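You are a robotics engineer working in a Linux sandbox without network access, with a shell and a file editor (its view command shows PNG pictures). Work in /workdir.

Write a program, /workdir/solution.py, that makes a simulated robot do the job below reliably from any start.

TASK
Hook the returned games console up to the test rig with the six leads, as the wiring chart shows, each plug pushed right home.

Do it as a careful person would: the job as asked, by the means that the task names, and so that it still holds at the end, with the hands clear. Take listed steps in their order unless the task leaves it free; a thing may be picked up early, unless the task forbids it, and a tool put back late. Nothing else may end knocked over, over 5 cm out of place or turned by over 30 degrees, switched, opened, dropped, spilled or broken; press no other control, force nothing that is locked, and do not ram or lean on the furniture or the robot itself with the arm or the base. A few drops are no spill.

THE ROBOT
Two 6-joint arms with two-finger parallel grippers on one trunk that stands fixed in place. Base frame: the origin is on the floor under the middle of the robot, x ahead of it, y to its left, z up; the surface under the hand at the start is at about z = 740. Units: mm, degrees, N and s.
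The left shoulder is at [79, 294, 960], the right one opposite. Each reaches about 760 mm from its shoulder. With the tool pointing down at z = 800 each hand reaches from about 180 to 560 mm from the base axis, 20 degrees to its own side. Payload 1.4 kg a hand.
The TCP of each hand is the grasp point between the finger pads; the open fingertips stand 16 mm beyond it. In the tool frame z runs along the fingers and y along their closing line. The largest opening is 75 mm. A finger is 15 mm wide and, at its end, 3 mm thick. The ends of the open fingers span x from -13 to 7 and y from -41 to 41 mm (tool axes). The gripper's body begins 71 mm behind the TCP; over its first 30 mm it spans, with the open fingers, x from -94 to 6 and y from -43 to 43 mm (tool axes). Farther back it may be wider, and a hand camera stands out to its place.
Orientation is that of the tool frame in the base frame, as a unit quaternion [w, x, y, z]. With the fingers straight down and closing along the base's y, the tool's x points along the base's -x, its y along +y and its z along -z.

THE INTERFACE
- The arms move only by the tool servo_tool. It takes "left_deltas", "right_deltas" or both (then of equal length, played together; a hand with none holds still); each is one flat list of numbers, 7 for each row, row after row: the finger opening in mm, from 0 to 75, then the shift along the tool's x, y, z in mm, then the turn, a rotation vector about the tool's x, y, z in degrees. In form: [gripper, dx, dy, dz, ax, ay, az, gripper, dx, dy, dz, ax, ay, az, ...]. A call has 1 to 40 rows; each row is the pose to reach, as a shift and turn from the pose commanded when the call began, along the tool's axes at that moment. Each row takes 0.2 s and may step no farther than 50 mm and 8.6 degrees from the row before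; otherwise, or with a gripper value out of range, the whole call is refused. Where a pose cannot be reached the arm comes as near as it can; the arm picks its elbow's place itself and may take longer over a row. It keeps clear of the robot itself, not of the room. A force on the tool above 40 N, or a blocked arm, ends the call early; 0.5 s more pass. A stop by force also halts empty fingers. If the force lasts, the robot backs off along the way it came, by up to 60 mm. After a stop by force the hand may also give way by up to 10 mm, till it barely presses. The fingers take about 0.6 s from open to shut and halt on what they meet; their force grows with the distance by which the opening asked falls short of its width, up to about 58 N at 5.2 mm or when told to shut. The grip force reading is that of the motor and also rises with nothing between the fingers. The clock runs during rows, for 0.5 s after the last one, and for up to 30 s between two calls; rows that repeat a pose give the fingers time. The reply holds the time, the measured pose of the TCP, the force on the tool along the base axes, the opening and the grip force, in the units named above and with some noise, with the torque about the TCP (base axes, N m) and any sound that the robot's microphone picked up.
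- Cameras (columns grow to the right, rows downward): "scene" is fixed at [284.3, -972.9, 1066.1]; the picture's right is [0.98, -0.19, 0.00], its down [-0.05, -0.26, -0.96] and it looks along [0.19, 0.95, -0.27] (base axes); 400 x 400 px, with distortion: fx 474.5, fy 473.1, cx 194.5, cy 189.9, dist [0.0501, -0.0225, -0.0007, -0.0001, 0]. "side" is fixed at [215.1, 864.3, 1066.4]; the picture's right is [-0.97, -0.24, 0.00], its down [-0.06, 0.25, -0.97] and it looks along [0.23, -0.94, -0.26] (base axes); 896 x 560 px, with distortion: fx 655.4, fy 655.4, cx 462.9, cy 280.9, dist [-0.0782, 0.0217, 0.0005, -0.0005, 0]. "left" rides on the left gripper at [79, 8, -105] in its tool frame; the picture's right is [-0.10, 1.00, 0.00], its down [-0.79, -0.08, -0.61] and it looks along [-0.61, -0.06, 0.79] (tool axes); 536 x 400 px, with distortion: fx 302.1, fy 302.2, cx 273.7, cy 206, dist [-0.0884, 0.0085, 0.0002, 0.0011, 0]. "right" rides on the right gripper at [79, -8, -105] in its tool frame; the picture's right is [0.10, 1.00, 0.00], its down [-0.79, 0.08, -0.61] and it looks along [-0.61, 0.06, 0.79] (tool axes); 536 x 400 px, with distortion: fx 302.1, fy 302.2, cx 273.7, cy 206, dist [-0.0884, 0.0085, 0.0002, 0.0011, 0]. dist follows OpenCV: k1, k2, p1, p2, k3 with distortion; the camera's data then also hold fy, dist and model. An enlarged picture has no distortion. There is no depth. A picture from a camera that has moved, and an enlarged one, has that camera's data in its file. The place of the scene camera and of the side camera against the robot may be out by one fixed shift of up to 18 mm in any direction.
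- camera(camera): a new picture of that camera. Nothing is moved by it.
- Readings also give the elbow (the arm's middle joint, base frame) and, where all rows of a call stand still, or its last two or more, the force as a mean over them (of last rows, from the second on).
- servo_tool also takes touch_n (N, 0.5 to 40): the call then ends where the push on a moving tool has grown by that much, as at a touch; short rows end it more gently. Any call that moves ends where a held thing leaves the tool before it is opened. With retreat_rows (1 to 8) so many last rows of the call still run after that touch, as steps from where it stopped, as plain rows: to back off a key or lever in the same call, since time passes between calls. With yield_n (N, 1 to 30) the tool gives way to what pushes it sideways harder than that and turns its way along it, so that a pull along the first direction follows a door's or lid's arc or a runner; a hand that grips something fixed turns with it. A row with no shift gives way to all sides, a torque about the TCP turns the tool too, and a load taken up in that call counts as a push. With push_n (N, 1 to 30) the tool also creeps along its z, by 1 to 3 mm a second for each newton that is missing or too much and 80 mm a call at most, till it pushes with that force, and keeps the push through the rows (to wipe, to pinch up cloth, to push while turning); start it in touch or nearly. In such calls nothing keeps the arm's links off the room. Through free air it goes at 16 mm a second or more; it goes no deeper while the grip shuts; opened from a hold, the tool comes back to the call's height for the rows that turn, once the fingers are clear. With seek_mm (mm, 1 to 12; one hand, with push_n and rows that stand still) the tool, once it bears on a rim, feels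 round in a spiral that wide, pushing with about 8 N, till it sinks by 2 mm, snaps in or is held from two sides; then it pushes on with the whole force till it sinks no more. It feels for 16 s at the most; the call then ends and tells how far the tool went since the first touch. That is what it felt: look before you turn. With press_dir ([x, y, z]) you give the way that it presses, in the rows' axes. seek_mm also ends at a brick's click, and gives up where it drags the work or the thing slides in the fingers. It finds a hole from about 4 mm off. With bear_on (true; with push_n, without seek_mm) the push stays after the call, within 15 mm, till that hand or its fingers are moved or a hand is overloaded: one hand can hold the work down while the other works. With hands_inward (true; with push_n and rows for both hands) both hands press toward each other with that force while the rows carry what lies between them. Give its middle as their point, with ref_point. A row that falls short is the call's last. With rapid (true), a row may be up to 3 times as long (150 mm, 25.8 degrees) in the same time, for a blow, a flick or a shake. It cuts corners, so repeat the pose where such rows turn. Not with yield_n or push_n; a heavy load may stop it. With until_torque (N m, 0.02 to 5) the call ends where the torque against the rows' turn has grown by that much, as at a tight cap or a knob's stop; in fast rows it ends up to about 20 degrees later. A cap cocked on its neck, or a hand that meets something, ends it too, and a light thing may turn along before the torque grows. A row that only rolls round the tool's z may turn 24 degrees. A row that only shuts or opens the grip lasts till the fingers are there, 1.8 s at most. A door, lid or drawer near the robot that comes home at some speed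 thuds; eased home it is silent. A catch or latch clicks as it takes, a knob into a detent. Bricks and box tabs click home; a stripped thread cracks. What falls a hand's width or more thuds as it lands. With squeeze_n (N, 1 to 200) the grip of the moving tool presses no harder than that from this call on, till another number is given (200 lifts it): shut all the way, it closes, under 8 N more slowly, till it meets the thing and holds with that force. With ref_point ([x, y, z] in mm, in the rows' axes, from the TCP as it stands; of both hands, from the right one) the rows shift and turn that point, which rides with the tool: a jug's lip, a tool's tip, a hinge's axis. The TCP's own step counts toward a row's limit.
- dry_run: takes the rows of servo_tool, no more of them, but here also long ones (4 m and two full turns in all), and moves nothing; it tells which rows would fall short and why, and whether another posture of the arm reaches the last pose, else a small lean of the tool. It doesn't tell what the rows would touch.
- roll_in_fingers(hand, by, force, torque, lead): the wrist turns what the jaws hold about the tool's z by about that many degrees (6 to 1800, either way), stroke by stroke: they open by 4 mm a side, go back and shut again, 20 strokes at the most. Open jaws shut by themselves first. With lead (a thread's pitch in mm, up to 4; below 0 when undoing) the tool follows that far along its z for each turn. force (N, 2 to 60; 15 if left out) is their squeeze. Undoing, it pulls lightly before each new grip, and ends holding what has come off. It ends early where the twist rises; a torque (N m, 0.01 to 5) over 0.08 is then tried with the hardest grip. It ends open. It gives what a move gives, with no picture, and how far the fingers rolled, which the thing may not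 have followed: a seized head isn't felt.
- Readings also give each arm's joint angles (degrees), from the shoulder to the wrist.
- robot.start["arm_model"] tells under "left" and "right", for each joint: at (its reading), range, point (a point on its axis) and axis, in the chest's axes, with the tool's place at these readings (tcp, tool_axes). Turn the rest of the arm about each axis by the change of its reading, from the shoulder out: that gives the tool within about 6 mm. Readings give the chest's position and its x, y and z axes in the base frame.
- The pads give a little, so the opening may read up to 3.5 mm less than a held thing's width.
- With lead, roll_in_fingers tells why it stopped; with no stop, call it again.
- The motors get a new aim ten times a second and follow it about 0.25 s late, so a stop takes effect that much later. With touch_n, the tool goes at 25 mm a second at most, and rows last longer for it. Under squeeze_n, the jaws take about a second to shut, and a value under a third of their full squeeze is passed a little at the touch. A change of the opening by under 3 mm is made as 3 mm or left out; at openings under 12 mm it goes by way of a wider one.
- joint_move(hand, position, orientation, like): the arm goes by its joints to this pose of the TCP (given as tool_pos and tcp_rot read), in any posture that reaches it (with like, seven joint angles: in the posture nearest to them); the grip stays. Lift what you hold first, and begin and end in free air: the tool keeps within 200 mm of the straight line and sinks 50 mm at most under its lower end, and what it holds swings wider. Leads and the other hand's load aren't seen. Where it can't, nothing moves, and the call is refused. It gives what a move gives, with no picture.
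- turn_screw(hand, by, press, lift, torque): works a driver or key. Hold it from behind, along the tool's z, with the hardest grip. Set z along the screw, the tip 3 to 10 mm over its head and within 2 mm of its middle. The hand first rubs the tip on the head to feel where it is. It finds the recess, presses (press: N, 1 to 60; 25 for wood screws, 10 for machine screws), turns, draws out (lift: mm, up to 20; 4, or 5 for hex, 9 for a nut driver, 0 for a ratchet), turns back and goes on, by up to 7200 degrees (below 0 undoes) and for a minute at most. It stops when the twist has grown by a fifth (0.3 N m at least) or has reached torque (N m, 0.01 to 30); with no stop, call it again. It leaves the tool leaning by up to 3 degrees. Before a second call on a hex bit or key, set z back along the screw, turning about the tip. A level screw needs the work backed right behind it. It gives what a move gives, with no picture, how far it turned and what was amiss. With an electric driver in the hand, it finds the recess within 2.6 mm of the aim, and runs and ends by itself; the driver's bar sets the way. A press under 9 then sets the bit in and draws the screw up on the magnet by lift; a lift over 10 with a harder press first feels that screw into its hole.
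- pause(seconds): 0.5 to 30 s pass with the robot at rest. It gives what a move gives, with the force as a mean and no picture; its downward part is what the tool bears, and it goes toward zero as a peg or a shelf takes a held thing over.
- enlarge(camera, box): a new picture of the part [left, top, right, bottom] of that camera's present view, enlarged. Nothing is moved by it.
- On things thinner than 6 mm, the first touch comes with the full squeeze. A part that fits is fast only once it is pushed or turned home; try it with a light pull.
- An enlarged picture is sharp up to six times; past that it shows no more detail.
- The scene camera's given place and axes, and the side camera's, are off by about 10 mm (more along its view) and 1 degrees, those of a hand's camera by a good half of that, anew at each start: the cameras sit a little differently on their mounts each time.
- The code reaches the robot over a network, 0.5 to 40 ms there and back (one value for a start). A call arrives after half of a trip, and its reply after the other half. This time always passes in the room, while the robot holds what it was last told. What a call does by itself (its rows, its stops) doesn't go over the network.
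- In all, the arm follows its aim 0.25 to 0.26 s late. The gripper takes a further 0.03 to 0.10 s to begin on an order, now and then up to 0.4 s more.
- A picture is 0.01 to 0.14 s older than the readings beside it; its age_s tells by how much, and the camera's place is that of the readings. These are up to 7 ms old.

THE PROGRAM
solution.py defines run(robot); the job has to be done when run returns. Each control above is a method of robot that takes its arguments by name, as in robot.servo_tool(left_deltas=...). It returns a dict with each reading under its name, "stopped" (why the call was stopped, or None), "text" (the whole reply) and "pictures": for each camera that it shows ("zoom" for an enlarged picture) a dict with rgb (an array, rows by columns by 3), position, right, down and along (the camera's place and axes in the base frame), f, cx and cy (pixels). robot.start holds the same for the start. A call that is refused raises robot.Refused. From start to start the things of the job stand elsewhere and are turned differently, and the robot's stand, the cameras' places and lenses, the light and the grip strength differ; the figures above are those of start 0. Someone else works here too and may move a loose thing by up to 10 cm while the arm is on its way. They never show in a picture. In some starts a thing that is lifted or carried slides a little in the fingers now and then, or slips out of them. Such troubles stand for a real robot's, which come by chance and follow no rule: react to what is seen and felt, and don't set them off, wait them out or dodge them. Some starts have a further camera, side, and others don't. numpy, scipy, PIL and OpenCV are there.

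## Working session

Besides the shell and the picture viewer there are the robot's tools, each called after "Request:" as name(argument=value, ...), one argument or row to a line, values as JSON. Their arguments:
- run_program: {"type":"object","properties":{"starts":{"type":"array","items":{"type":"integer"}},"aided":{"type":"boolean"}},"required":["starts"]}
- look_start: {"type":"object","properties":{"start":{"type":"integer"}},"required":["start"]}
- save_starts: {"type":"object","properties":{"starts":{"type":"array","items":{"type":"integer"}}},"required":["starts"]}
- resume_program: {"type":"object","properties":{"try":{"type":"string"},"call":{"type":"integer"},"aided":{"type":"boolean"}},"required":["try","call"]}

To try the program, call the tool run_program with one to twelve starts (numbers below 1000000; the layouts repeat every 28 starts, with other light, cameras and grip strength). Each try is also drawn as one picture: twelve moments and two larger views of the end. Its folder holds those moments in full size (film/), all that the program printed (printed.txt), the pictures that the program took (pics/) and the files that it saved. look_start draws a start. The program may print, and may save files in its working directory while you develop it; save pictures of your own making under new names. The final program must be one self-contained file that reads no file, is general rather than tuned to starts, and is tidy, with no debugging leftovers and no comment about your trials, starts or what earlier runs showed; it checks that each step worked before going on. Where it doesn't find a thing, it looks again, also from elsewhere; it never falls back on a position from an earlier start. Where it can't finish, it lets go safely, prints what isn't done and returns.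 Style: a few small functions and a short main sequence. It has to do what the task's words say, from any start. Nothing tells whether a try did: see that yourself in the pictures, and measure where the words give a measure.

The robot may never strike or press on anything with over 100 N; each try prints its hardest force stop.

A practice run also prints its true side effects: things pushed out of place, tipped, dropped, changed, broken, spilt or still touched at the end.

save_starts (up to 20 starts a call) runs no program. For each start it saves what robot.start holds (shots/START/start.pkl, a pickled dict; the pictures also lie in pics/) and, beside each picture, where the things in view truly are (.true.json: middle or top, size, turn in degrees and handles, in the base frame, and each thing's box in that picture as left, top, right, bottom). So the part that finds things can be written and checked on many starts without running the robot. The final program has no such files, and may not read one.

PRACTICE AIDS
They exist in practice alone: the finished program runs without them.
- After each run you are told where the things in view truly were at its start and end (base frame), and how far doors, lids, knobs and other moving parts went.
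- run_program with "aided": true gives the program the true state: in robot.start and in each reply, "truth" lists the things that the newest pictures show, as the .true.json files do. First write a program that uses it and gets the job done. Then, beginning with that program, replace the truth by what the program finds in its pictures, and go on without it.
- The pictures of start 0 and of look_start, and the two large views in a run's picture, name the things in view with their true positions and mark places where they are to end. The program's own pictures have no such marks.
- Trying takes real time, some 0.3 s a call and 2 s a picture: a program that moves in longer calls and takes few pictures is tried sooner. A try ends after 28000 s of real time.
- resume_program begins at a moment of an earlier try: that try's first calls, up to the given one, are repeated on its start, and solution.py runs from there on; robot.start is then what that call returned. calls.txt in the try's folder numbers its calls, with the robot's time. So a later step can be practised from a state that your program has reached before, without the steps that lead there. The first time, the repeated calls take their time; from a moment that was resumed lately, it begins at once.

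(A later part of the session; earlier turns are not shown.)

```bash
cd /workdir; cat src/d_plug.py src/d_spot.py src/e_hand.py
```

```text
# ---------------------------------------------------------------- plugs

ROUNDING = 1.5  # of a body's edges
RIM = 0.2  # the shaded rim by which a body looks smaller than it is
MAP_STEP = 1.5  # a pixel's size in a map of the bench


def corners(low, high):
    return np.array(list(itertools.product(*zip(low, high))), float)


def body_corners(lead, margin=0.0, tip=0.0, boot=0.0):
    length, width, height = lead.body
    high = np.array([tip, width / 2, height / 2]) + margin
    return corners(np.array([-length - boot, -width / 2, -height / 2]) - margin, high)


def silhouette(view, plug, solid, rounding):
    """Points round a box with rounded edges as the view sees it, with their outward normals, in the plug's frame."""
    ring = solid[cv2.convexHull(np.float32(view.pixel(apply(plug, solid))), returnPoints=False).ravel()]
    sides, sight = np.roll(ring, -1, 0) - ring, apply(np.linalg.inv(plug), view.eye) - ring
    outward = unit(np.cross(sides, sight))
    outward *= np.sign((outward * (ring - solid.mean(0))).sum(1))[:, None]
    points, normals = [], []
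    for start, side, normal, before, ray in zip(ring, sides, outward, np.roll(outward, 1, 0), sight):
        shares = np.linspace(0, 1, int(np.clip(np.linalg.norm(np.cross(side, unit(ray))), 2, 14)))
        points += [start] + [start + share * side for share in shares]
        normals += [unit(normal + before)] + [normal] * len(shares)
    return np.array(points) + rounding * np.array(normals), np.array(normals)


def outline(view, lead, plug):
    """The part of the body's silhouette that the cable's boot doesn't hide."""
    points, normals = silhouette(view, plug, body_corners(lead, -ROUNDING), ROUNDING - RIM)
    boot = apply(plug, np.outer(np.arange(1, 16), [-1, 0, 0]) + [-lead.body[0], 0, 0])
    apart = np.linalg.norm(view.pixel(apply(plug, points))[:, None] - view.pixel(boot), axis=2).min(1)
    free = apart > 4 * view.scale(boot[0])
    return points[free], normals[free]


def held_outline(view, lead, plug):
    """The outline with little of the sides, which the fingers crowd.

    Black and white plugs are hard to tell from the boxes, so theirs takes in the crease between top and rear.
    """
    (length, width, height), (points, normals) = lead.body, outline(view, lead, plug)
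    kept = (abs(normals[:, 1]) < 0.8) | (np.arange(len(points)) % 3 == 0)
    crease = np.linspace(*((1.4 - length, y, height / 2 - 0.2) for y in (2 - width / 2, width / 2 - 2)), 12 * (lead in PLAIN))
    across = np.tile((-0.7, 0, -0.7) if lead is WHITE else (0.7, 0, 0.7), (len(crease), 1))
    return np.vstack([points[kept], crease]), np.vstack([normals[kept], across])


def tip_outline(view, lead, plug):
    """The part of the tip's silhouette that the body doesn't hide."""
    half = np.array([lead.hole[0], lead.hole[-1]]) / 2 - 1.3
    points, normals = silhouette(view, plug, corners((0, *-half), (lead.tip - 0.5, *half)), 0.5)
    body = cv2.convexHull(np.float32(view.pixel(apply(plug, body_corners(lead, 0.5)))))
    free = [cv2.pointPolygonTest(body, pixel.tolist(), False) < 0 for pixel in view.pixel(apply(plug, points))]
    return points[free], normals[free]


def likeness(rgb, lead, bench):
    """From 0 to 1, how much these colours are like the lead's; bench is the colour of the lit bench."""
    r, g, b = np.moveaxis(np.log((rgb + 6) / (bench + 6)), -1, 0)
    tint = np.maximum(np.maximum(r, g), b) - np.minimum(np.minimum(r, g), b)
    grey = np.clip(2 - tint / 0.2, 0, 1)
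    return np.clip({"red": (r - g - 0.5 * abs(g - b)) / 0.5, "green": (g - np.maximum(r, b)) / 0.25,
                    "blue": (np.minimum(b - r, 2 * (b - g))) / 0.5, "yellow": (np.minimum(r, g) - b - 0.1) / 0.6,
                    "black": grey * (-g - 0.45) / 0.45, "white": grey * (g - 0.03) / 0.25}[lead.name], 0, 1)


def contrast(one, other):
    return np.linalg.norm((one - other) / (one + other + 30), axis=-1)


def edge_strengths(view, lead, bench, trust, pixels, normals, steps):
    """How much like the plug's border the picture is at each of the steps along each normal."""
    spots = pixels[:, None] + steps[:, None] * normals[:, None]
    (inner, seen), (outer, seen_too) = (view.sample(spots + 1.2 * k * normals[:, None]) for k in (-1, 1))
    change, drop = contrast(inner, outer), likeness(inner, lead, bench) - likeness(outer, lead, bench)
    return change, np.tanh(change / 0.08) * (0.6 + trust * drop) * (seen & seen_too)


def fit_plug(view, lead, prior, spread, tries, bench, held=False):
    """The pose of a plug in a view and the share of its outline that is seen there.

    Of the tries, each a step from the prior, those whose outlines lie best on the picture's edges are refined.
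    A held plug turns about the pads, and any other about its front.
    """
    def shapes(plug):
        found = [shape(view, lead, plug @ pose(-pivot)) for shape in (held_outline if held else outline, tip_outline)]
        return [(points - pivot, normals) for points, normals in found]

    def projected(plug, points, normals):
        pixels = view.pixel(apply(plug, points))
        return pixels, unit(view.pixel(apply(plug, points + 0.1 * normals)) - pixels)

    def support(plug, shape, slack):
        if len(shape[0]) == 0:
            return 0.0, 0.0
        steps = np.linspace(-slack, slack, 5) * scale
        change, strength = edge_strengths(view, lead, bench, trust, *projected(plug, *shape), steps)
        return np.tanh(change / 0.08).max(1).mean(), strength.max(1).mean()

    def score(plug, body, tip, slack):
        strain = np.square(offset(prior, plug) / spread).sum()
        return support(plug, body, slack)[1] + 0.015 * len(tip[0]) ** 0.8 * support(plug, tip, 0.7)[0] - 0.012 * strain

    def refined(plug):
        for reach in (1.6, 1.0, 0.6, 0.5):
            points, normals = shapes(plug)[0]
            pixels, normals = projected(plug, points, normals)
            steps = np.arange(-1, 1, 0.5 / max(reach * scale, 2.5)) * max(reach * scale, 2.5)
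            change, strength = edge_strengths(view, lead, bench, trust, pixels, normals, steps)
            best = (strength * np.sqrt(change) * (1 - 0.4 * (steps / steps[0]) ** 2)).argmax(1)
            at = np.arange(len(best)), best
            weight = np.maximum(change - 0.6 * change[at][:, None], 0) * (abs(steps - steps[best][:, None]) < 2)
            pixels = pixels + normals * (weight @ steps / (weight.sum(1) + 1e-9))[:, None]
            good = strength[at] > 0.15
            plug, misses = solve_pose(view, plug, prior, np.divide(spread, 3), points[good], pixels[good],
                                      normals[good], max(0.15 * scale, 0.4))
        seen = max(view.sample(pixels[None])[1].sum(), 0.4 * len(pixels))
        share = np.minimum(strength[at][good] / 0.6, 1)[misses < 2].sum() / seen
        return score(plug, *shapes(plug), 0.25), plug @ pose(-pivot), share

    pivot, trust = held * np.array([8 - lead.body[0], 0, 0]), 0.4 if held and lead in PLAIN else 1
    scale, prior = view.scale(prior[:3, 3]), prior @ pose(pivot)
    rolled = {roll: shapes(prior @ pose(turn=(roll, 0, 0))) for roll in set(tries[:, 3])}
    scores = np.array([score(moved(prior, step), *rolled[step[3]], 0.7) for step in tries])
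    fits = []
    while len(fits) < 5 and scores.max() > -9:
        step = tries[scores.argmax()]
        fits.append(refined(moved(prior, step)))
        scores[np.linalg.norm((tries - step) * (1, 1, 1, 0.15, 0.4, 0.3), axis=1) < 3.2] = -9
    return max(fits, key=lambda fit: fit[0])[1:]


def plug_shapes(like, lead):
    """Where a map of likeness shows a plug with its cable behind it, as (score, place, way) in complex numbers."""
    def along(us, vs):
        """The likeness on these lines of each try, as an array of tries by us by vs."""
        spots = np.complex64((tries[:, None, None] + ways[:, None, None] * np.add.outer(us, 1j * np.array(vs))) / MAP_STEP)
        flat = spots.reshape(len(tries), -1)
        return cv2.remap(like, flat.real.copy(), flat.imag.copy(), cv2.INTER_LINEAR).reshape(spots.shape)

    length, width, height = lead.body
    blobs = cv2.GaussianBlur(like, (0, 0), 4 / MAP_STEP) - cv2.GaussianBlur(like, (0, 0), 14 / MAP_STEP)
    shifts = np.add.outer(np.arange(-10, 11, 2) + length / 2, [-2j, 0, 2j]).ravel()
    ways = np.repeat(np.exp(1j * np.radians(np.arange(0, 360, 5))), len(shifts))
    lengthwise = np.linspace(2 - length, -2, 10)
    for row, col in np.argwhere((blobs > 0.15) & (blobs == cv2.dilate(blobs, np.ones((19, 19))))):
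        tries = MAP_STEP * (col + 1j * row) + ways * np.resize(shifts, len(ways))
        body = sum(along(lengthwise, [2 - size / 2, 0, size / 2 - 2]).mean(1).min(1) for size in (width, height)) / 2
        sides = along(lengthwise, [-width / 2 - 8, width / 2 + 8]).mean(1).max(1)
        ahead = along(np.arange(lead.tip + 7, lead.tip + 20, 3), [-3, 0, 3]).max(2).mean(1)
        rear = along(-length - np.arange(8, 32, 3), [-9, -3, -1.5, 0, 1.5, 3, 9])
        shoulders = rear[..., [0, -1]].max(2).mean(1)
        cable = rear[..., 1:-1].max(2).mean(1) - shoulders
        scores = (body - np.max([sides, ahead, shoulders], 0)) * (0.5 + 0.5 * np.clip(2 * cable, 0, 1)) + 0.1 * cable
        yield scores.max(), tries[scores.argmax()], ways[scores.argmax()]


def spot_plugs(view, lead, height):
    """The places on a bench of that height that look like a plug of this lead, as (score, pose), the best first."""
    xs, ys = grid(np.arange(150, 600, MAP_STEP), view.eye[1] + np.arange(-260, 260, MAP_STEP))
    points = np.stack([xs, ys, np.full_like(xs, height + lead.body[2] / 2)], -1)
    colours, seen = view.sample(view.pixel(points))
    colours[~seen] = np.median(colours[seen], 0)
    bench, found = np.float32(cv2.medianBlur(np.uint8(colours), 41)), []
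    for sheen in (1, 1.3):
        for score, place, way in plug_shapes(np.float32(likeness(colours, lead, sheen * bench) * seen), lead):
            plug = pose(points[0, 0] + (place.real, place.imag, 0), (0, 0, np.angle(way, True)))
            if score > 0.25 and view.sample(view.pixel(apply(plug, body_corners(lead, 1, 6, 10)))[None])[1].all():
                found.append((score, plug))
    return sorted(found, key=lambda spot: -spot[0])


def turned_round(lead, plug):
    return plug @ pose((-lead.body[0], 0, 0), (0, 0, 180))


def cable_over(view, lead, plug, bench):
    """The share of a plug's length along which another lead's cable is seen on top of it."""
    length, width, height = lead.body
    xs, ys = grid(np.arange(-length, 0, 0.5), np.arange(-width / 2, width / 2, 0.5))
    colours = view.sample(view.pixel(apply(plug, np.stack([xs, ys, 0 * xs + height / 2], -1))))[0]
    likes = [cv2.blur(np.float32(likeness(colours, other, bench)), (7, 7)) for other in LEADS if other is not lead]
    return (np.max(likes, 0)[3:-3] > 0.7).any(0).mean()


def cable_behind(view, lead, plug):
    """From 0 to 1, how clearly a strand of the lead's colour is seen behind a plug's body."""
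    xs, ys = grid(-lead.body[0] - np.arange(15, 28, 2), range(-35, 36))
    colours, seen = view.sample(view.pixel(apply(plug, np.stack([xs, ys, 0 * xs - 1], -1))))
    strand = np.clip(np.minimum(*(contrast(colours, np.roll(colours, k, 0)) for k in (-5, 5))) / 0.3, 0, 1)
    like = np.maximum(*(likeness(colours, lead, np.median(colours[abs(ys) < wide], 0)) for wide in (12, 36)))
    return (strand * like * seen)[abs(ys[:, 0]) < 8].max(0).mean()

# ---------------------------------------------------------------- arms

JOINTS = [0, 1, 3, 4, 5, 6]
FRICTION = np.array([0.26, 0.95, 0.55, 0.35, 0.4, 0.33])  # how far each joint trails its aim
RUN_UP = np.array([1.3, 3, 2.6, 1.8, 1.6, 1.5])  # how far each joint has to turn till it trails steadily
MOST_SAG = np.array([2, 2.5, 2.5, 6, 6, 4])  # how far each joint's aim may be set off against a load
STIFFNESS = np.array([80, 80, 80, 10, 10, 10])  # N m to the radian
FINGER = ((16, -7, 2.6), (0, -17, 5.2), (-16, -29, 9.2), (-52, -57, 23), (-71, -94, 25))  # z, front x, thickness
FINGER_BACK = 6.5
FINGERTIP = 16.5  # how far below the TCP the leaning fingers end
TILT = 25  # the fingers' forward lean on a plug, which keeps them off the boxes
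MOST_LEAN = 48  # how far the fingers may lean sideways on the bench


def tool_at(point, yaw=0.0, tilt=0.0):
    return pose(point, (0, 0, yaw)) @ pose(turn=(0, 180 - tilt, 0))


def finger_pieces(opening, margin):
    """The corners of convex pieces that make up the fingers, in the tool's frame."""
    for side, ends in itertools.product((-1, 1), zip(FINGER, FINGER[1:])):
        yield np.array([(x, side * (opening / 2 + y), z + margin) for z, front, thick in ends
                        for x in (front - margin, FINGER_BACK + margin) for y in (-margin, thick + margin)])


class Hand:
    """One arm with its gripper and camera.  Its poses are those that the motors read."""

    def __init__(self, robot, side):
        self.robot, self.side, self.sign = robot, side, 1 if side == "left" else -1
        self.model = {key: np.array(value, float) for key, value in robot.start["arm_model"][side].items()}
        self.chest = np.round(robot.start["chest position"])
        self.snapped, self.grip, self.lag, self.drive, self.sags = False, 75, np.zeros(6), np.zeros(6), [np.zeros(6)]
        self.read(robot.start)
        self.aim, self.aim_known = self.tool, False
        self.lens = View(robot.start["pictures"][side])
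        self.told_mount = self.mount = None
        self.bench, self.faces, self.turns = None, {}, {}

    def call(self, control, **arguments):
        try:
            reply = getattr(self.robot, control)(**arguments)
        except self.robot.Refused as refusal:
            raise Setback(str(refusal)) from refusal
        self.snapped |= "snap" in str(reply.get("heard"))
        if reply.get('heard'): say('  HEARD', control, reply['heard'])  # DEV
        return reply

    def read(self, reply):
        w, x, y, z = reply[self.side + "_tcp_rot"]
        self.tool = pose(reply[self.side + "_tool_pos"], np.degrees(Rotation.from_quat([x, y, z, w]).as_rotvec()))
        self.force = np.array(reply[self.side + "_wrist_force"])  # DEV
        self.opening = reply[self.side + "_width"]
        self.posture = list(reply[self.side + "_joint angles"])
        self.joints = np.array(self.posture)[JOINTS]
        self.stopped = reply.get("stopped") or "out of reach" in reply.get("text", "")
        self.reply = reply  # DEV

    def forward(self, joints):
        """The tool's pose at these joint angles, and how it shifts and turns for a degree of each."""
        T, axes, pivots = pose(self.chest), [], []
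        for k, angle in zip(JOINTS, joints):
            axis, pivot = unit(self.model["axis"][k]), self.model["point"][k]
            axes.append(T[:3, :3] @ axis)
            pivots.append(apply(T, pivot))
            T = T @ pose(pivot, axis * (angle - self.model["at"][k])) @ pose(-pivot)
        T = T @ pose(self.model["tcp"], np.degrees(Rotation.from_matrix(self.model["tool_axes"].T).as_rotvec()))
        return T, np.c_[np.radians(np.cross(axes, T[:3, 3] - pivots)), axes].T

    def inverse(self, tool):
        joints = self.joints.copy()
        for _ in range(30):
            T, J = self.forward(joints)
            step = np.linalg.lstsq(J, (offset(T, tool).reshape(2, 3) @ T[:3, :3].T).ravel(), rcond=None)[0]
            joints += step * min(1, 20 / (abs(step).max() + 1e-9))
            if abs(step).max() < 1e-3:
                break
        return (joints + 180) % 360 - 180

    def jump(self, tool):
        """Go by the joints, in free air."""
        x, y, z, w = Rotation.from_matrix(tool[:3, :3]).as_quat().tolist()
        self.read(self.call("joint_move", hand=self.side, position=tool[:3, 3].tolist(), orientation=[w, x, y, z],
                            like=self.posture))
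        self.aim, self.aim_known = tool, not self.stopped

    def send(self, *aims, speed=150, grip=None, wait=0, may_stop=False):
        """Lead the arm's aim through these poses."""
        self.grip = self.grip if grip is None else grip
        path = [self.aim]
        for aim in aims:
            start, step = path[-1], offset(path[-1], aim)
            rows = int(max(np.linalg.norm(step[:3]) / (0.2 * speed), np.linalg.norm(step[3:]) / max(8, speed / 30))) + 1
            path += [moved(start, step * (k + 1) / rows) for k in range(rows)]
        path = path[1:] + path[-1:] * wait
        for first in range(0, len(path), 40):
            part = path[first:first + 40]
            rows = [float(value) for aim in part for value in (self.grip, *offset(self.aim, aim))]
            self.read(self.call("servo_tool", **{self.side + "_deltas": rows}, rapid=speed > 250))
            self.aim = part[-1]
            if self.stopped:
                say('  STOP', self.reply['stopped'], [l for l in self.reply['text'].split('\n') if 'out of reach' in l])  # DEV
                self.aim, self.aim_known = self.tool, False
                check(may_stop, "the arm was stopped")
                return

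    def rise(self):
        """Go up into free air, and there make sure of the aim."""
        if self.aim[2, 3] < 830:
            self.send(pose((0, 0, 850 - self.aim[2, 3])) @ self.aim, may_stop=True)
        if not self.aim_known:
            with suppress(Setback):
                self.jump(pose((0, 0, np.clip(870 - self.tool[2, 3], -10, 15))) @ self.tool)

    def travel(self, tool, may_stop=False):
        """Rise and go to a pose with open fingers, turning the way round that the wrist can."""
        self.rise()
        self.lag = np.median(self.sags, 0) + self.drive
        midway = self.forward((self.joints + self.inverse(tool)) / 2)[0]
        midway[:3, 3] = (self.aim + tool)[:3, 3] / 2
        self.send(midway, tool, speed=240, grip=75, may_stop=may_stop)

    def strain(self, tool):
        """By how many degrees a joint would leave its handy range at this pose; below 0 where there's some to spare."""
        joints, (low, high) = self.inverse(tool), self.model["range"][JOINTS].T
        if abs(offset(self.forward(joints)[0], tool)).max() > 1:
            return 99
        return max(24 - joints[2], joints[2] - high[2] + 15, *(low + 3 - joints), *(joints - high + 3))

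    def can_reach(self, tool):
        return self.strain(tool) < 0

    def line_up(self, tool, run, within, tries):
        """Come to rest at a pose after a run, so that each joint's friction is taken up for going on that way."""
        goal = self.inverse(tool)
        run_up = goal - self.inverse(pose(np.negative(run)) @ tool)
        drive, run_up = np.sign(run_up) * FRICTION, np.sign(run_up) * np.maximum(abs(run_up), RUN_UP)
        self.lag, self.drive = self.lag - self.drive + drive, drive
        for _ in range(tries):
            self.send(*(self.forward(goal + self.lag - share * run_up)[0] for share in (1, 1, *np.linspace(1, 0, 9))))
            error, miss = goal - self.inverse(self.tool), self.tool[:3, 3] - tool[:3, 3]
            self.lag += np.clip(error, -2, 2) * np.clip(abs(error) / 0.3, 0.5, 1)
            self.lag = drive + np.clip(self.lag - drive, -MOST_SAG, MOST_SAG)
            say('   line', miss, self.lag - self.drive)  # DEV
            if np.linalg.norm(np.cross(miss, unit(run))) < within and np.linalg.norm(miss) < 3 * within:
                self.sags.append(self.lag - drive)
                break
        check(np.linalg.norm(miss) < 16, "the hand is held back")

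    def aim_for(self, tool, push=(0, 0, 0), point=(0, 0, 0)):
        """The aim that brings the lined-up tool to a pose, and makes a point of it push there with a force."""
        joints = self.inverse(tool)
        wrench = np.r_[push, np.cross(tool[:3, :3] @ point, push) * np.radians(1)]
        torque = np.degrees(self.forward(joints)[1].T @ wrench) / 1000
        return self.forward(joints + self.lag + np.degrees(torque / STIFFNESS))[0]

    def relax(self):
        """Stop pushing on what the tool holds or touches."""
        self.send(self.forward(self.inverse(self.tool) + self.lag - self.drive)[0], speed=240, may_stop=True)

    def view(self, picture):
        """A picture of this hand's camera, with the fingers masked."""
        view = View(picture)
        if self.mount is None:
            self.told_mount = self.mount = np.linalg.solve(self.tool, view.camera)
        view.tool = view.camera @ np.linalg.inv(self.told_mount)
        view.camera = view.tool @ self.mount
        for piece in (*finger_pieces(self.opening, 0.3), corners((-94, -62, -85), (9, 62, -58))):
            view.hide(apply(view.tool, piece))
        return view

    def look(self, at=None, span=0):
        """The camera's whole view, or an enlarged one that reaches span mm to each side of a point."""
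        if at is None:
            return self.view(self.call("camera", camera=self.side)["pictures"][self.side])
        self.lens.camera, size = self.tool @ self.mount, np.array(self.lens.rgb.shape[1::-1])
        half = size / 2 * np.clip(2 * span * self.lens.scale(at) / size[0], 1 / 6, 0.98)
        middle = np.clip(self.lens.pixel(at), half, size - half)
        box = np.round(np.r_[middle - half, middle + half]).astype(int).tolist()
        return self.view(self.call("enlarge", camera=self.side, box=box)["pictures"]["zoom"])

    def find_fingertips(self, views):
        """Learn where the camera sits against the open fingers, from views in which only they stay the same."""
        slopes, angles = grid(np.arange(-0.55, 0.55, 0.001), np.radians(np.arange(20, 44, 0.05)))
        rays = np.stack([-np.sin(angles), slopes, np.cos(angles)], -1)
        image = np.max([v.sample(v.pixel(v.eye + 99 * rays @ v.tool[:3, :3].T))[0].mean(2) for v in views], 0)
        dark = np.uint8(image < (np.percentile(image, 60) + np.percentile(image, 4)) / 2)
        dark = cv2.morphologyEx(dark, cv2.MORPH_OPEN, np.ones((51, 1)))
        tips = []
        for columns in (slopes[0] < 0, slopes[0] >= 0):
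            _, parts = cv2.connectedComponents(dark * columns)
            finger = parts == np.bincount(parts[-1][parts[-1] > 0]).argmax()
            row = np.argmax(finger.sum(1) > 6) + 20
            tips.append((angles[row, 0], slopes[row][finger[row]].mean()))
        (angle, slope), (skew, spread) = np.mean(tips, 0), np.subtract(tips[1], tips[0])
        sight = np.array([-np.sin(angle), slope, np.cos(angle)])
        self.mount = pose(turn=-np.degrees(skew / spread) * sight) @ self.mount
        self.mount[:3, 3] = (FINGER_BACK, 0, 11.3) - sight * (self.opening + 2.9) / spread
        say('camera roll', -np.degrees(skew / spread), self.mount[:3, 3] - self.told_mount[:3, 3])  # DEV
        self.bench = np.median(views[1].rgb[:150].reshape(-1, 3), 0)
```

```bash
cd /workdir; cat src/f_find.py src/g_pick.py
```

```text
# ---------------------------------------------------------------- finding things

def park(hand):
    hand.travel(tool_at((330, hand.sign * 480, 900)), may_stop=True)


def look_from(hand, point, tilt):
    """A view with the open hand at a point, leaning forward by the tilt or as much more as the arm needs."""
    for tool in (tool_at(point, 0, tilt + more) for more in range(0, 30, 4)):
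        if hand.can_reach(tool):
            hand.travel(tool, may_stop=True)
            break
    return hand.look()


def squared(view, seen):
    """Where the hand would have to go to reach the origin of a frame that is seen turned, though it stands square."""
    return view.tool[:3, 3] + (seen[:3, 3] - view.tool[:3, 3]) @ seen[:3, :3]


def note_face(hand, view, socket, seen):
    """Keep the place of the middle of a socket's face, and the turn with which this hand sees it."""
    hand.faces[socket.face] = squared(view, seen) - (0, socket.y, 0)
    hand.turns[socket.face] = pose(-seen[:3, 3]) @ seen


def search_socket(view, socket, guess):
    """The best fit of a socket near the guess or beside it, and the number of marks that agree with it."""
    best = guess, 0
    for z, y in itertools.product((0, 25, -25), (0, -35, 35, -70, 70, -105, 105, -140, 140)):
        fit = fit_socket(view, socket, guess @ pose((0, y, z)), (20, 40, 20, 4, 4, 5), 24)
        best = max(best, fit, key=lambda fit: fit[1])
        if best[1] >= 20:
            break
    return best


def find_face(hand, name, guess):
    """Find the rig's or the console's face round about a guess at its middle.  Tells whether it was found."""
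    socket = sorted((socket for socket in SOCKETS if socket.face == name), key=lambda s: -hand.sign * s.y)[1]
    guess = guess + (0, socket.y, 0)
    for x, y, least in ((-115, -40, 17), (-95, 10, 16), (-125, -130, 15), (-125, 60, 15), (-160, -80, 14), (-95, -60, 12)):
        view = look_from(hand, (guess[0] + x, guess[1] + hand.sign * y, 847), 20)
        seen, count = search_socket(view, socket, pose(guess))
        say(name, 'face', offset(np.eye(4), seen), count)  # DEV
        if count >= least:
            note_face(hand, view, socket, seen)
            return True
    return False


def bench_height(hand):
    """The height of the bench as this hand's motors would read it."""
    return hand.faces["rig"][2] - SOCKET_HEIGHT


def room_before_boxes(hand, points):
    """How far each of these points lies in front of the boxes."""
    console, rig = hand.faces["console"], hand.faces["rig"]
    limit = np.where(abs(points[..., 1] - rig[1]) < 475, rig[0], 999)
    return np.where(abs(points[..., 1] - console[1]) < 160, console[0], limit) - points[..., 0]


def survey(hand, shift=0):
    """Views of the bench on this hand's side, set right by the turn with which the hand sees the boxes."""
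    ys = [hand.sign * max(hand.sign * hand.faces["rig"][1] + y + 2 * shift, y / 2 - 25) for y in (440, 255, 70)]
    views = [look_from(hand, (x + shift, y, z), tilt)
             for x, z, tilt, way in ((310, 915, -10, 1), (368, 910, 0, -1), (425, 905, 11, 1)) for y in ys[::way]]
    for view in views:
        view.camera = pose(view.tool[:3, 3]) @ hand.turns["rig"].T @ pose(-view.tool[:3, 3]) @ view.camera
    return views


def may_be_loose(hand, lead, plug, ports):
    """Whether a plug that is seen there would lie on the open bench, and not in one of the ports."""
    middle = apply(plug, (-lead.body[0] / 2, 0, 0))
    plugged = abs(heading(plug)) < 35 and any(np.linalg.norm((middle - port)[:2]) < 55 for port in ports)
    return middle[0] > 160 and room_before_boxes(hand, middle) > -12 and not plugged


def loose_plugs(hand, views, lead, ports=()):
    """The likely places of the lead's loose plugs, the likeliest first."""
    found = []
    spots = [spot for view in views for spot in spot_plugs(view, lead, bench_height(hand))]
    for score, plug in sorted(spots, key=lambda spot: -spot[0]):
        same = [spot for spot in found if np.linalg.norm(spot[1][:3, 3] - plug[:3, 3]) < 50]
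        score *= np.clip(room_before_boxes(hand, plug[:3, 3]) / 30, 0.3, 1)
        if same:
            same[0][0] += 0.3 * score * (same[0][1][:3, 0] @ plug[:3, 0] > 0.8)
        elif may_be_loose(hand, lead, plug, ports):
            found.append([score, plug])
    found.sort(key=lambda spot: (abs(spot[1][1, 3] - hand.faces["rig"][1]) > 550, -spot[0]))
    say(lead.name, [(round(float(s), 2), *np.r_[p[:2, 3], heading(p)].astype(int).tolist()) for s, p in found[:4]])  # DEV
    return [plug for _, plug in found]


def both_ends(lead, plugs):
    """The ends of a lead that lies stretched out: the likeliest of these plugs, and the one that goes with it."""
    if not plugs:
        return []
    length = lead.cable + 2 * lead.body[0] + 20
    opposite = plugs[0] @ pose((-length, 0, 0), (0, 0, 180))
    others = [plug for plug in plugs if plug[:3, 0] @ opposite[:3, 0] > 0.5
              and -70 < np.linalg.norm(plug[:3, 3] - plugs[0][:3, 3]) - length < 35]
    return [plugs[0], (others + [opposite])[0]]


def lane(ends):
    """Points along a lead that lies stretched out between these ends."""
    return np.linspace(ends[0][:2, 3], ends[1][:2, 3], 50) if ends else np.zeros((50, 2))


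def clearance(taken, point):
    """How far a point lies from the nearest of these points on the bench."""
    return np.linalg.norm(np.reshape(taken, (-1, 2)) - point[:2], axis=1).min(initial=99)


def width_kept(hand, views, lead, own, other):
    """The least share of its width that a lead's cable shows near another's lane: little, where it passes under."""
    spine = np.linspace(*((*own[k], bench_height(hand) + 3) for k in (4, -5)), 400)
    points, shares = spine[:, None] + np.outer(np.arange(-60, 60, 0.75), (1, 0, 0)), [1]
    near = np.array([clearance(other, point) < 50 for point in spine])
    for view in views:
        colours, seen = view.sample(view.pixel(points))
        rows = seen.all(1) & (abs(spine[:, 1] - view.eye[1]) < 170)
        if (rows & near).sum() > 30:
            like = likeness(colours, lead, np.float32(cv2.medianBlur(np.uint8(colours), 41)))
            widths = (like * (room_before_boxes(hand, points) > 15)).sum(1)
            shares.append(widths[rows & near].min() / (np.percentile(widths[rows], 40) + 1))
    return min(shares)


def crossings(hands, views, ends):
    """The pairs of leads of which the first passes under the second."""
    kept = {(a, b): width_kept(hands[a.hand], views[a.hand], a, lane(ends[a]), lane(ends[b]))
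            for a, b in itertools.permutations(LEADS, 2)
            if ends[a] and ends[b] and min(clearance(lane(ends[a]), point) for point in lane(ends[b])) < 12}
    return [(a, b) for a, b in kept if kept[a, b] < min(0.4, kept[b, a] - 0.25)]


# ---------------------------------------------------------------- picking up

def steps(xs=(0,), ys=(0,), zs=(0,), rolls=(0,), pitches=(0,), yaws=(0,)):
    return np.array(list(itertools.product(xs, ys, zs, rolls, pitches, yaws)), float)


def level(plug):
    return pose(plug[:3, 3], (0, 0, heading(plug)))


def grip_spot(lead, plug):
    return apply(plug, (6 - lead.body[0], 0, 0))


def hold_on(lead, back=-4, opening=0, lean=0, yaw=0, tilt=TILT):
    """The tool's pose in a plug's frame, with the fingertips as low as its underside, so far back from its rear."""
    rise = FINGERTIP - lead.body[2] / 2 + opening / 4 * abs(np.sin(np.radians(lean)))
    return pose((-lead.body[0] - back, 0, 0), (lean, 0, 0)) @ tool_at((0, 0, rise), yaw, tilt)


def finger_room(hand, tool, opening):
    """How far the fingers stay from the boxes at this pose of the tool near the bench."""
    points = np.vstack([np.linspace(piece[:4], piece[4:], 8).reshape(-1, 3) for piece in finger_pieces(opening, 0)])
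    points = apply(tool, points)
    return room_before_boxes(hand, points[points[:, 2] < points[:, 2].min() + 62]).min()


def plan_hold(hand, lead, plug, back, opening, roll, *angles):
    """The hold on a lying plug that leans most nearly by the roll within the arm's reach, and its room to the boxes."""
    options = []
    for lean, yaw, tilt in itertools.product(*angles):
        hold = hold_on(lead, back, opening, roll + lean, yaw, tilt)
        room = finger_room(hand, level(plug) @ hold, opening)
        options.append((abs(lean) + min(1.3 * abs(yaw), 33) + tilt + 3 * max(0, 4 - room), hold, room))
        PX.info[id(hold)] = int(roll + lean), yaw, tilt  # DEV
    for _, hold, room in sorted(options, key=lambda option: option[0]):
        if all(hand.can_reach(pose((0, 0, z)) @ level(plug) @ hold) for z in (0, 90)):
            say('  hold', back, PX.info[id(hold)], room)  # DEV
            return hold, room
    return None, -np.inf


def marked_roll(plug):
    return roll_of(plug) if abs(roll_of(plug)) > 12 else 0


def plan_grip(hand, lead, plug, tilt=TILT):
    if abs(roll_of(plug)) > MOST_LEAN:
        return None, -np.inf
    return plan_hold(hand, lead, plug, -4, lead.body[1] + 16, marked_roll(plug),
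                     (0, -6, 6, -12, 12), (0, -12, 12, -22, 22), (tilt, TILT + 10))


def plan_pinch(hand, lead, plug, back=12):
    return plan_hold(hand, lead, plug, back, 18, np.clip(marked_roll(plug) / 3, -17, 17),
                     (0, -9, 9, -18, 18), (0, -15, 15, 180), (TILT, TILT + 10))


def tool_over(hand, lead, plug, height):
    """The tool's pose at that height over a grip on a plug or a pinch of its cable, kept off the boxes."""
    hold = plan_grip(hand, lead, plug)[0]
    hold = plan_pinch(hand, lead, plug)[0] if hold is None else hold
    check(hold is not None, "the plug is out of reach")
    tool = level(plug) @ hold
    return pose(height * upward(tool) + (min(0, room_before_boxes(hand, plug[:3, 3]) - 45), 0, 0)) @ tool


def upward(tool):
    """The steepest way up between the fingers, for a millimetre of height."""
    return (np.array([0, 0, 1]) - tool[2, 1] * tool[:3, 1]) / (1 - tool[2, 1] ** 2)


def fit_rolled(view, lead, plug, bench):
    """A fit near this pose that allows for any roll of the plug and for a wrong distance from the camera."""
    sight = np.r_[unit(apply(np.linalg.inv(level(plug)), view.eye)), 0, 0, 0]
    tries = steps(range(-8, 9, 2), range(-4, 5, 2), rolls=range(-75, 91, 15))
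    plug, share = fit_plug(view, lead, level(plug), (14, 8, 10, 60, 3.5, 8),
                           np.vstack([tries + far * sight for far in range(-24, 37, 12)]), bench)
    alike = 90 if len(lead.hole) == 1 else 180
    return plug @ pose(turn=(-alike * round(roll_of(plug) / alike), 0, 0)), share


def see_lying(hand, lead, plug, span, reach, turn):
    """The pose of a plug that lies within reach and turn of this one, the share of its outline seen, and the view."""
    view = hand.look(apply(plug, (-lead.body[0] / 2, 0, 0)), span)
    yaws = range(-12, 13, 6) if turn > 3 else (0,)
    tries = steps(range(-reach - 2, reach + 3, 2), range(-reach, reach + 1, 2), yaws=yaws)
    tries[:, :3] = tries[:, :3] @ level(plug)[:3, :3].T @ plug[:3, :3]
    seen, share = fit_plug(view, lead, plug, (reach + 2, reach, 5, turn, turn, 2 * turn), tries, hand.bench)
    if share < 0.85:
        other = fit_rolled(view, lead, seen, hand.bench)
        say('  rolled', share, offset(level(seen), other[0]), other[1])  # DEV
        seen, share = other if other[1] > max(share + 0.1, 0.78) else (seen, share)
    say('  plug', seen[:3, 3], heading(seen), int(roll_of(seen)), offset(plug, seen), share)  # DEV
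    check(share > 0.45, "no plug is seen there")
    return seen, share, view


def hover(hand, lead, plug, ports):
    """Go over a loose plug that lies about there.  Gives its pose from close by, and whether a cable runs along it."""
    for _ in range(2):
        hand.travel(tool_over(hand, lead, level(plug), 90) @ pose((15, 0, 0)))
        near = [spot for spot in spot_plugs(hand.look(), lead, bench_height(hand))
                if np.linalg.norm((spot[1] - plug)[:3, 3]) < 60 and may_be_loose(hand, lead, spot[1], ports)]
        plug = max([(0, plug), *near], key=lambda spot: spot[0] + 0.15 * spot[1][:3, 0] @ plug[:3, 0])[1]
        plug, share, view = see_lying(hand, lead, plug, 60, 16, 3.5)
        rear, front = (cable_behind(view, lead, level(end)) for end in (plug, turned_round(lead, plug)))
        say('  tail', rear, len(near), front)  # DEV
        sure = share > 0.9 or share + max(rear, front) - min(rear, front) / 2 > 1.25
        check(sure or share > 0.7, "what lies there isn't the plug")
        check(may_be_loose(hand, lead, plug, ports), "that plug isn't a loose one")
        if sure and rear > front - 0.35:
            hand.grip = lead.body[1] + 30
            hand.line_up(tool_over(hand, lead, plug, 60), (6, 0, -35), 1.5, 1)
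            plug, _, view = see_lying(hand, lead, plug, 50, 8, 2)
            return plug, cable_over(view, lead, plug, hand.bench) > 0.5
        plug = turned_round(lead, plug)
    raise Setback("it's unclear which way the plug points")


def close_on(hand, lead, plug, hold, room, opening, leeway):
    """Lower the fingers to the bench at a hold on the plug and shut them.  Gives the plug's pose in the tool's frame."""
    hand.grip, down = opening, (0 if room > 12 else 0.43, 0, 0) - upward(level(plug) @ hold)
    hand.line_up(pose(-18 * down) @ level(plug) @ hold, 35 * down, 1.5, 3)
    plug = see_lying(hand, lead, plug, 36, 6, 1.5)[0]
    goal = level(plug) @ hold
    for depth in (-7, 5, 9, 13):
        hand.send(hand.aim_for(pose(depth * down) @ goal), speed=30)
        miss = (hand.tool - goal)[:3, 3] - min(depth, 0) * down
        say('  down', depth, miss @ goal[:3, 1], miss[2], 'room', room)  # DEV
        check(abs(miss @ goal[:3, 1]) < leeway and miss[2] < leeway, "something is in the fingers' way", Crowded)
        if depth > 0 and miss[2] + depth > 2.5:
            break
    held = np.linalg.solve(hand.tool, plug)
    hand.send(hand.aim, grip=0, wait=3)
    say('  width', hand.opening - lead.body[1])  # DEV
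    return held


def grips(hand, lead):
    return -3 < hand.opening - lead.body[1] < 1


def pick_up(hand, lead, plug, tilt):
    """Take the plug that lies there by its sides.  Gives its pose in the tool's frame."""
    hold, room = plan_grip(hand, lead, plug, tilt)
    check(room > -2, "there is no room for the fingers", Crowded)
    held = close_on(hand, lead, plug, hold, room, lead.body[1] + 16, 6.5)
    check(grips(hand, lead), "the plug isn't squarely between the fingers", Crowded)
    hand.send(pose((0, 0, 75)) @ hand.aim, speed=100)
    middle, way = apply(held, (-lead.body[0] / 2, 0, 0)) * (1, 0, 1), unit(held[:3, 0] * (1, 0, 1))
    return pose(middle + way * lead.body[0] / 2, (0, np.degrees(np.arctan2(-way[2], way[0])), 0))


def laid_flat(hand, aim, plug, place):
    """The aim that lays a plug, taken up with this aim, at a place, and as nearly upright as the hand can turn it."""
    for share in np.linspace(1, 0, 11):
        goal = place @ pose(turn=(-share * marked_roll(plug), 0, 0)) @ np.linalg.solve(level(plug), aim)
        leaning = np.degrees(np.arcsin(abs(goal[2, 1])))
        if leaning < MOST_LEAN and finger_room(hand, goal, 25) > 0 and hand.can_reach(goal):
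            break
    say('  flat', int(roll_of(plug)), share, leaning)  # DEV
    return goal


def let_go(hand):
    """Open the fingers a little and draw them up and away."""
    if hand.grip == 0:
        hand.send(hand.aim, grip=hand.opening + 10, wait=2, may_stop=True)
    if hand.aim[2, 3] < 820:
        clear = pose(30 * unit(upward(hand.aim)) - (6, 0, 0)) @ hand.aim
        hand.send(clear, pose((-14, 0, 850 - clear[2, 3])) @ clear, speed=100, may_stop=True)


def put_back(hand, place):
    """Lay the held plug where the tool took it up."""
    off_boxes = pose((-max(0, 80 - room_before_boxes(hand, hand.tool[:3, 3])), 0, 0)) @ hand.aim
    over = pose((min(0, off_boxes[0, 3] - place[0, 3]), 0, 75)) @ place
    hand.send(off_boxes, pose((0, 0, over[2, 3] - off_boxes[2, 3])) @ off_boxes, over, pose((0, 0, -70)) @ over, speed=120)
```

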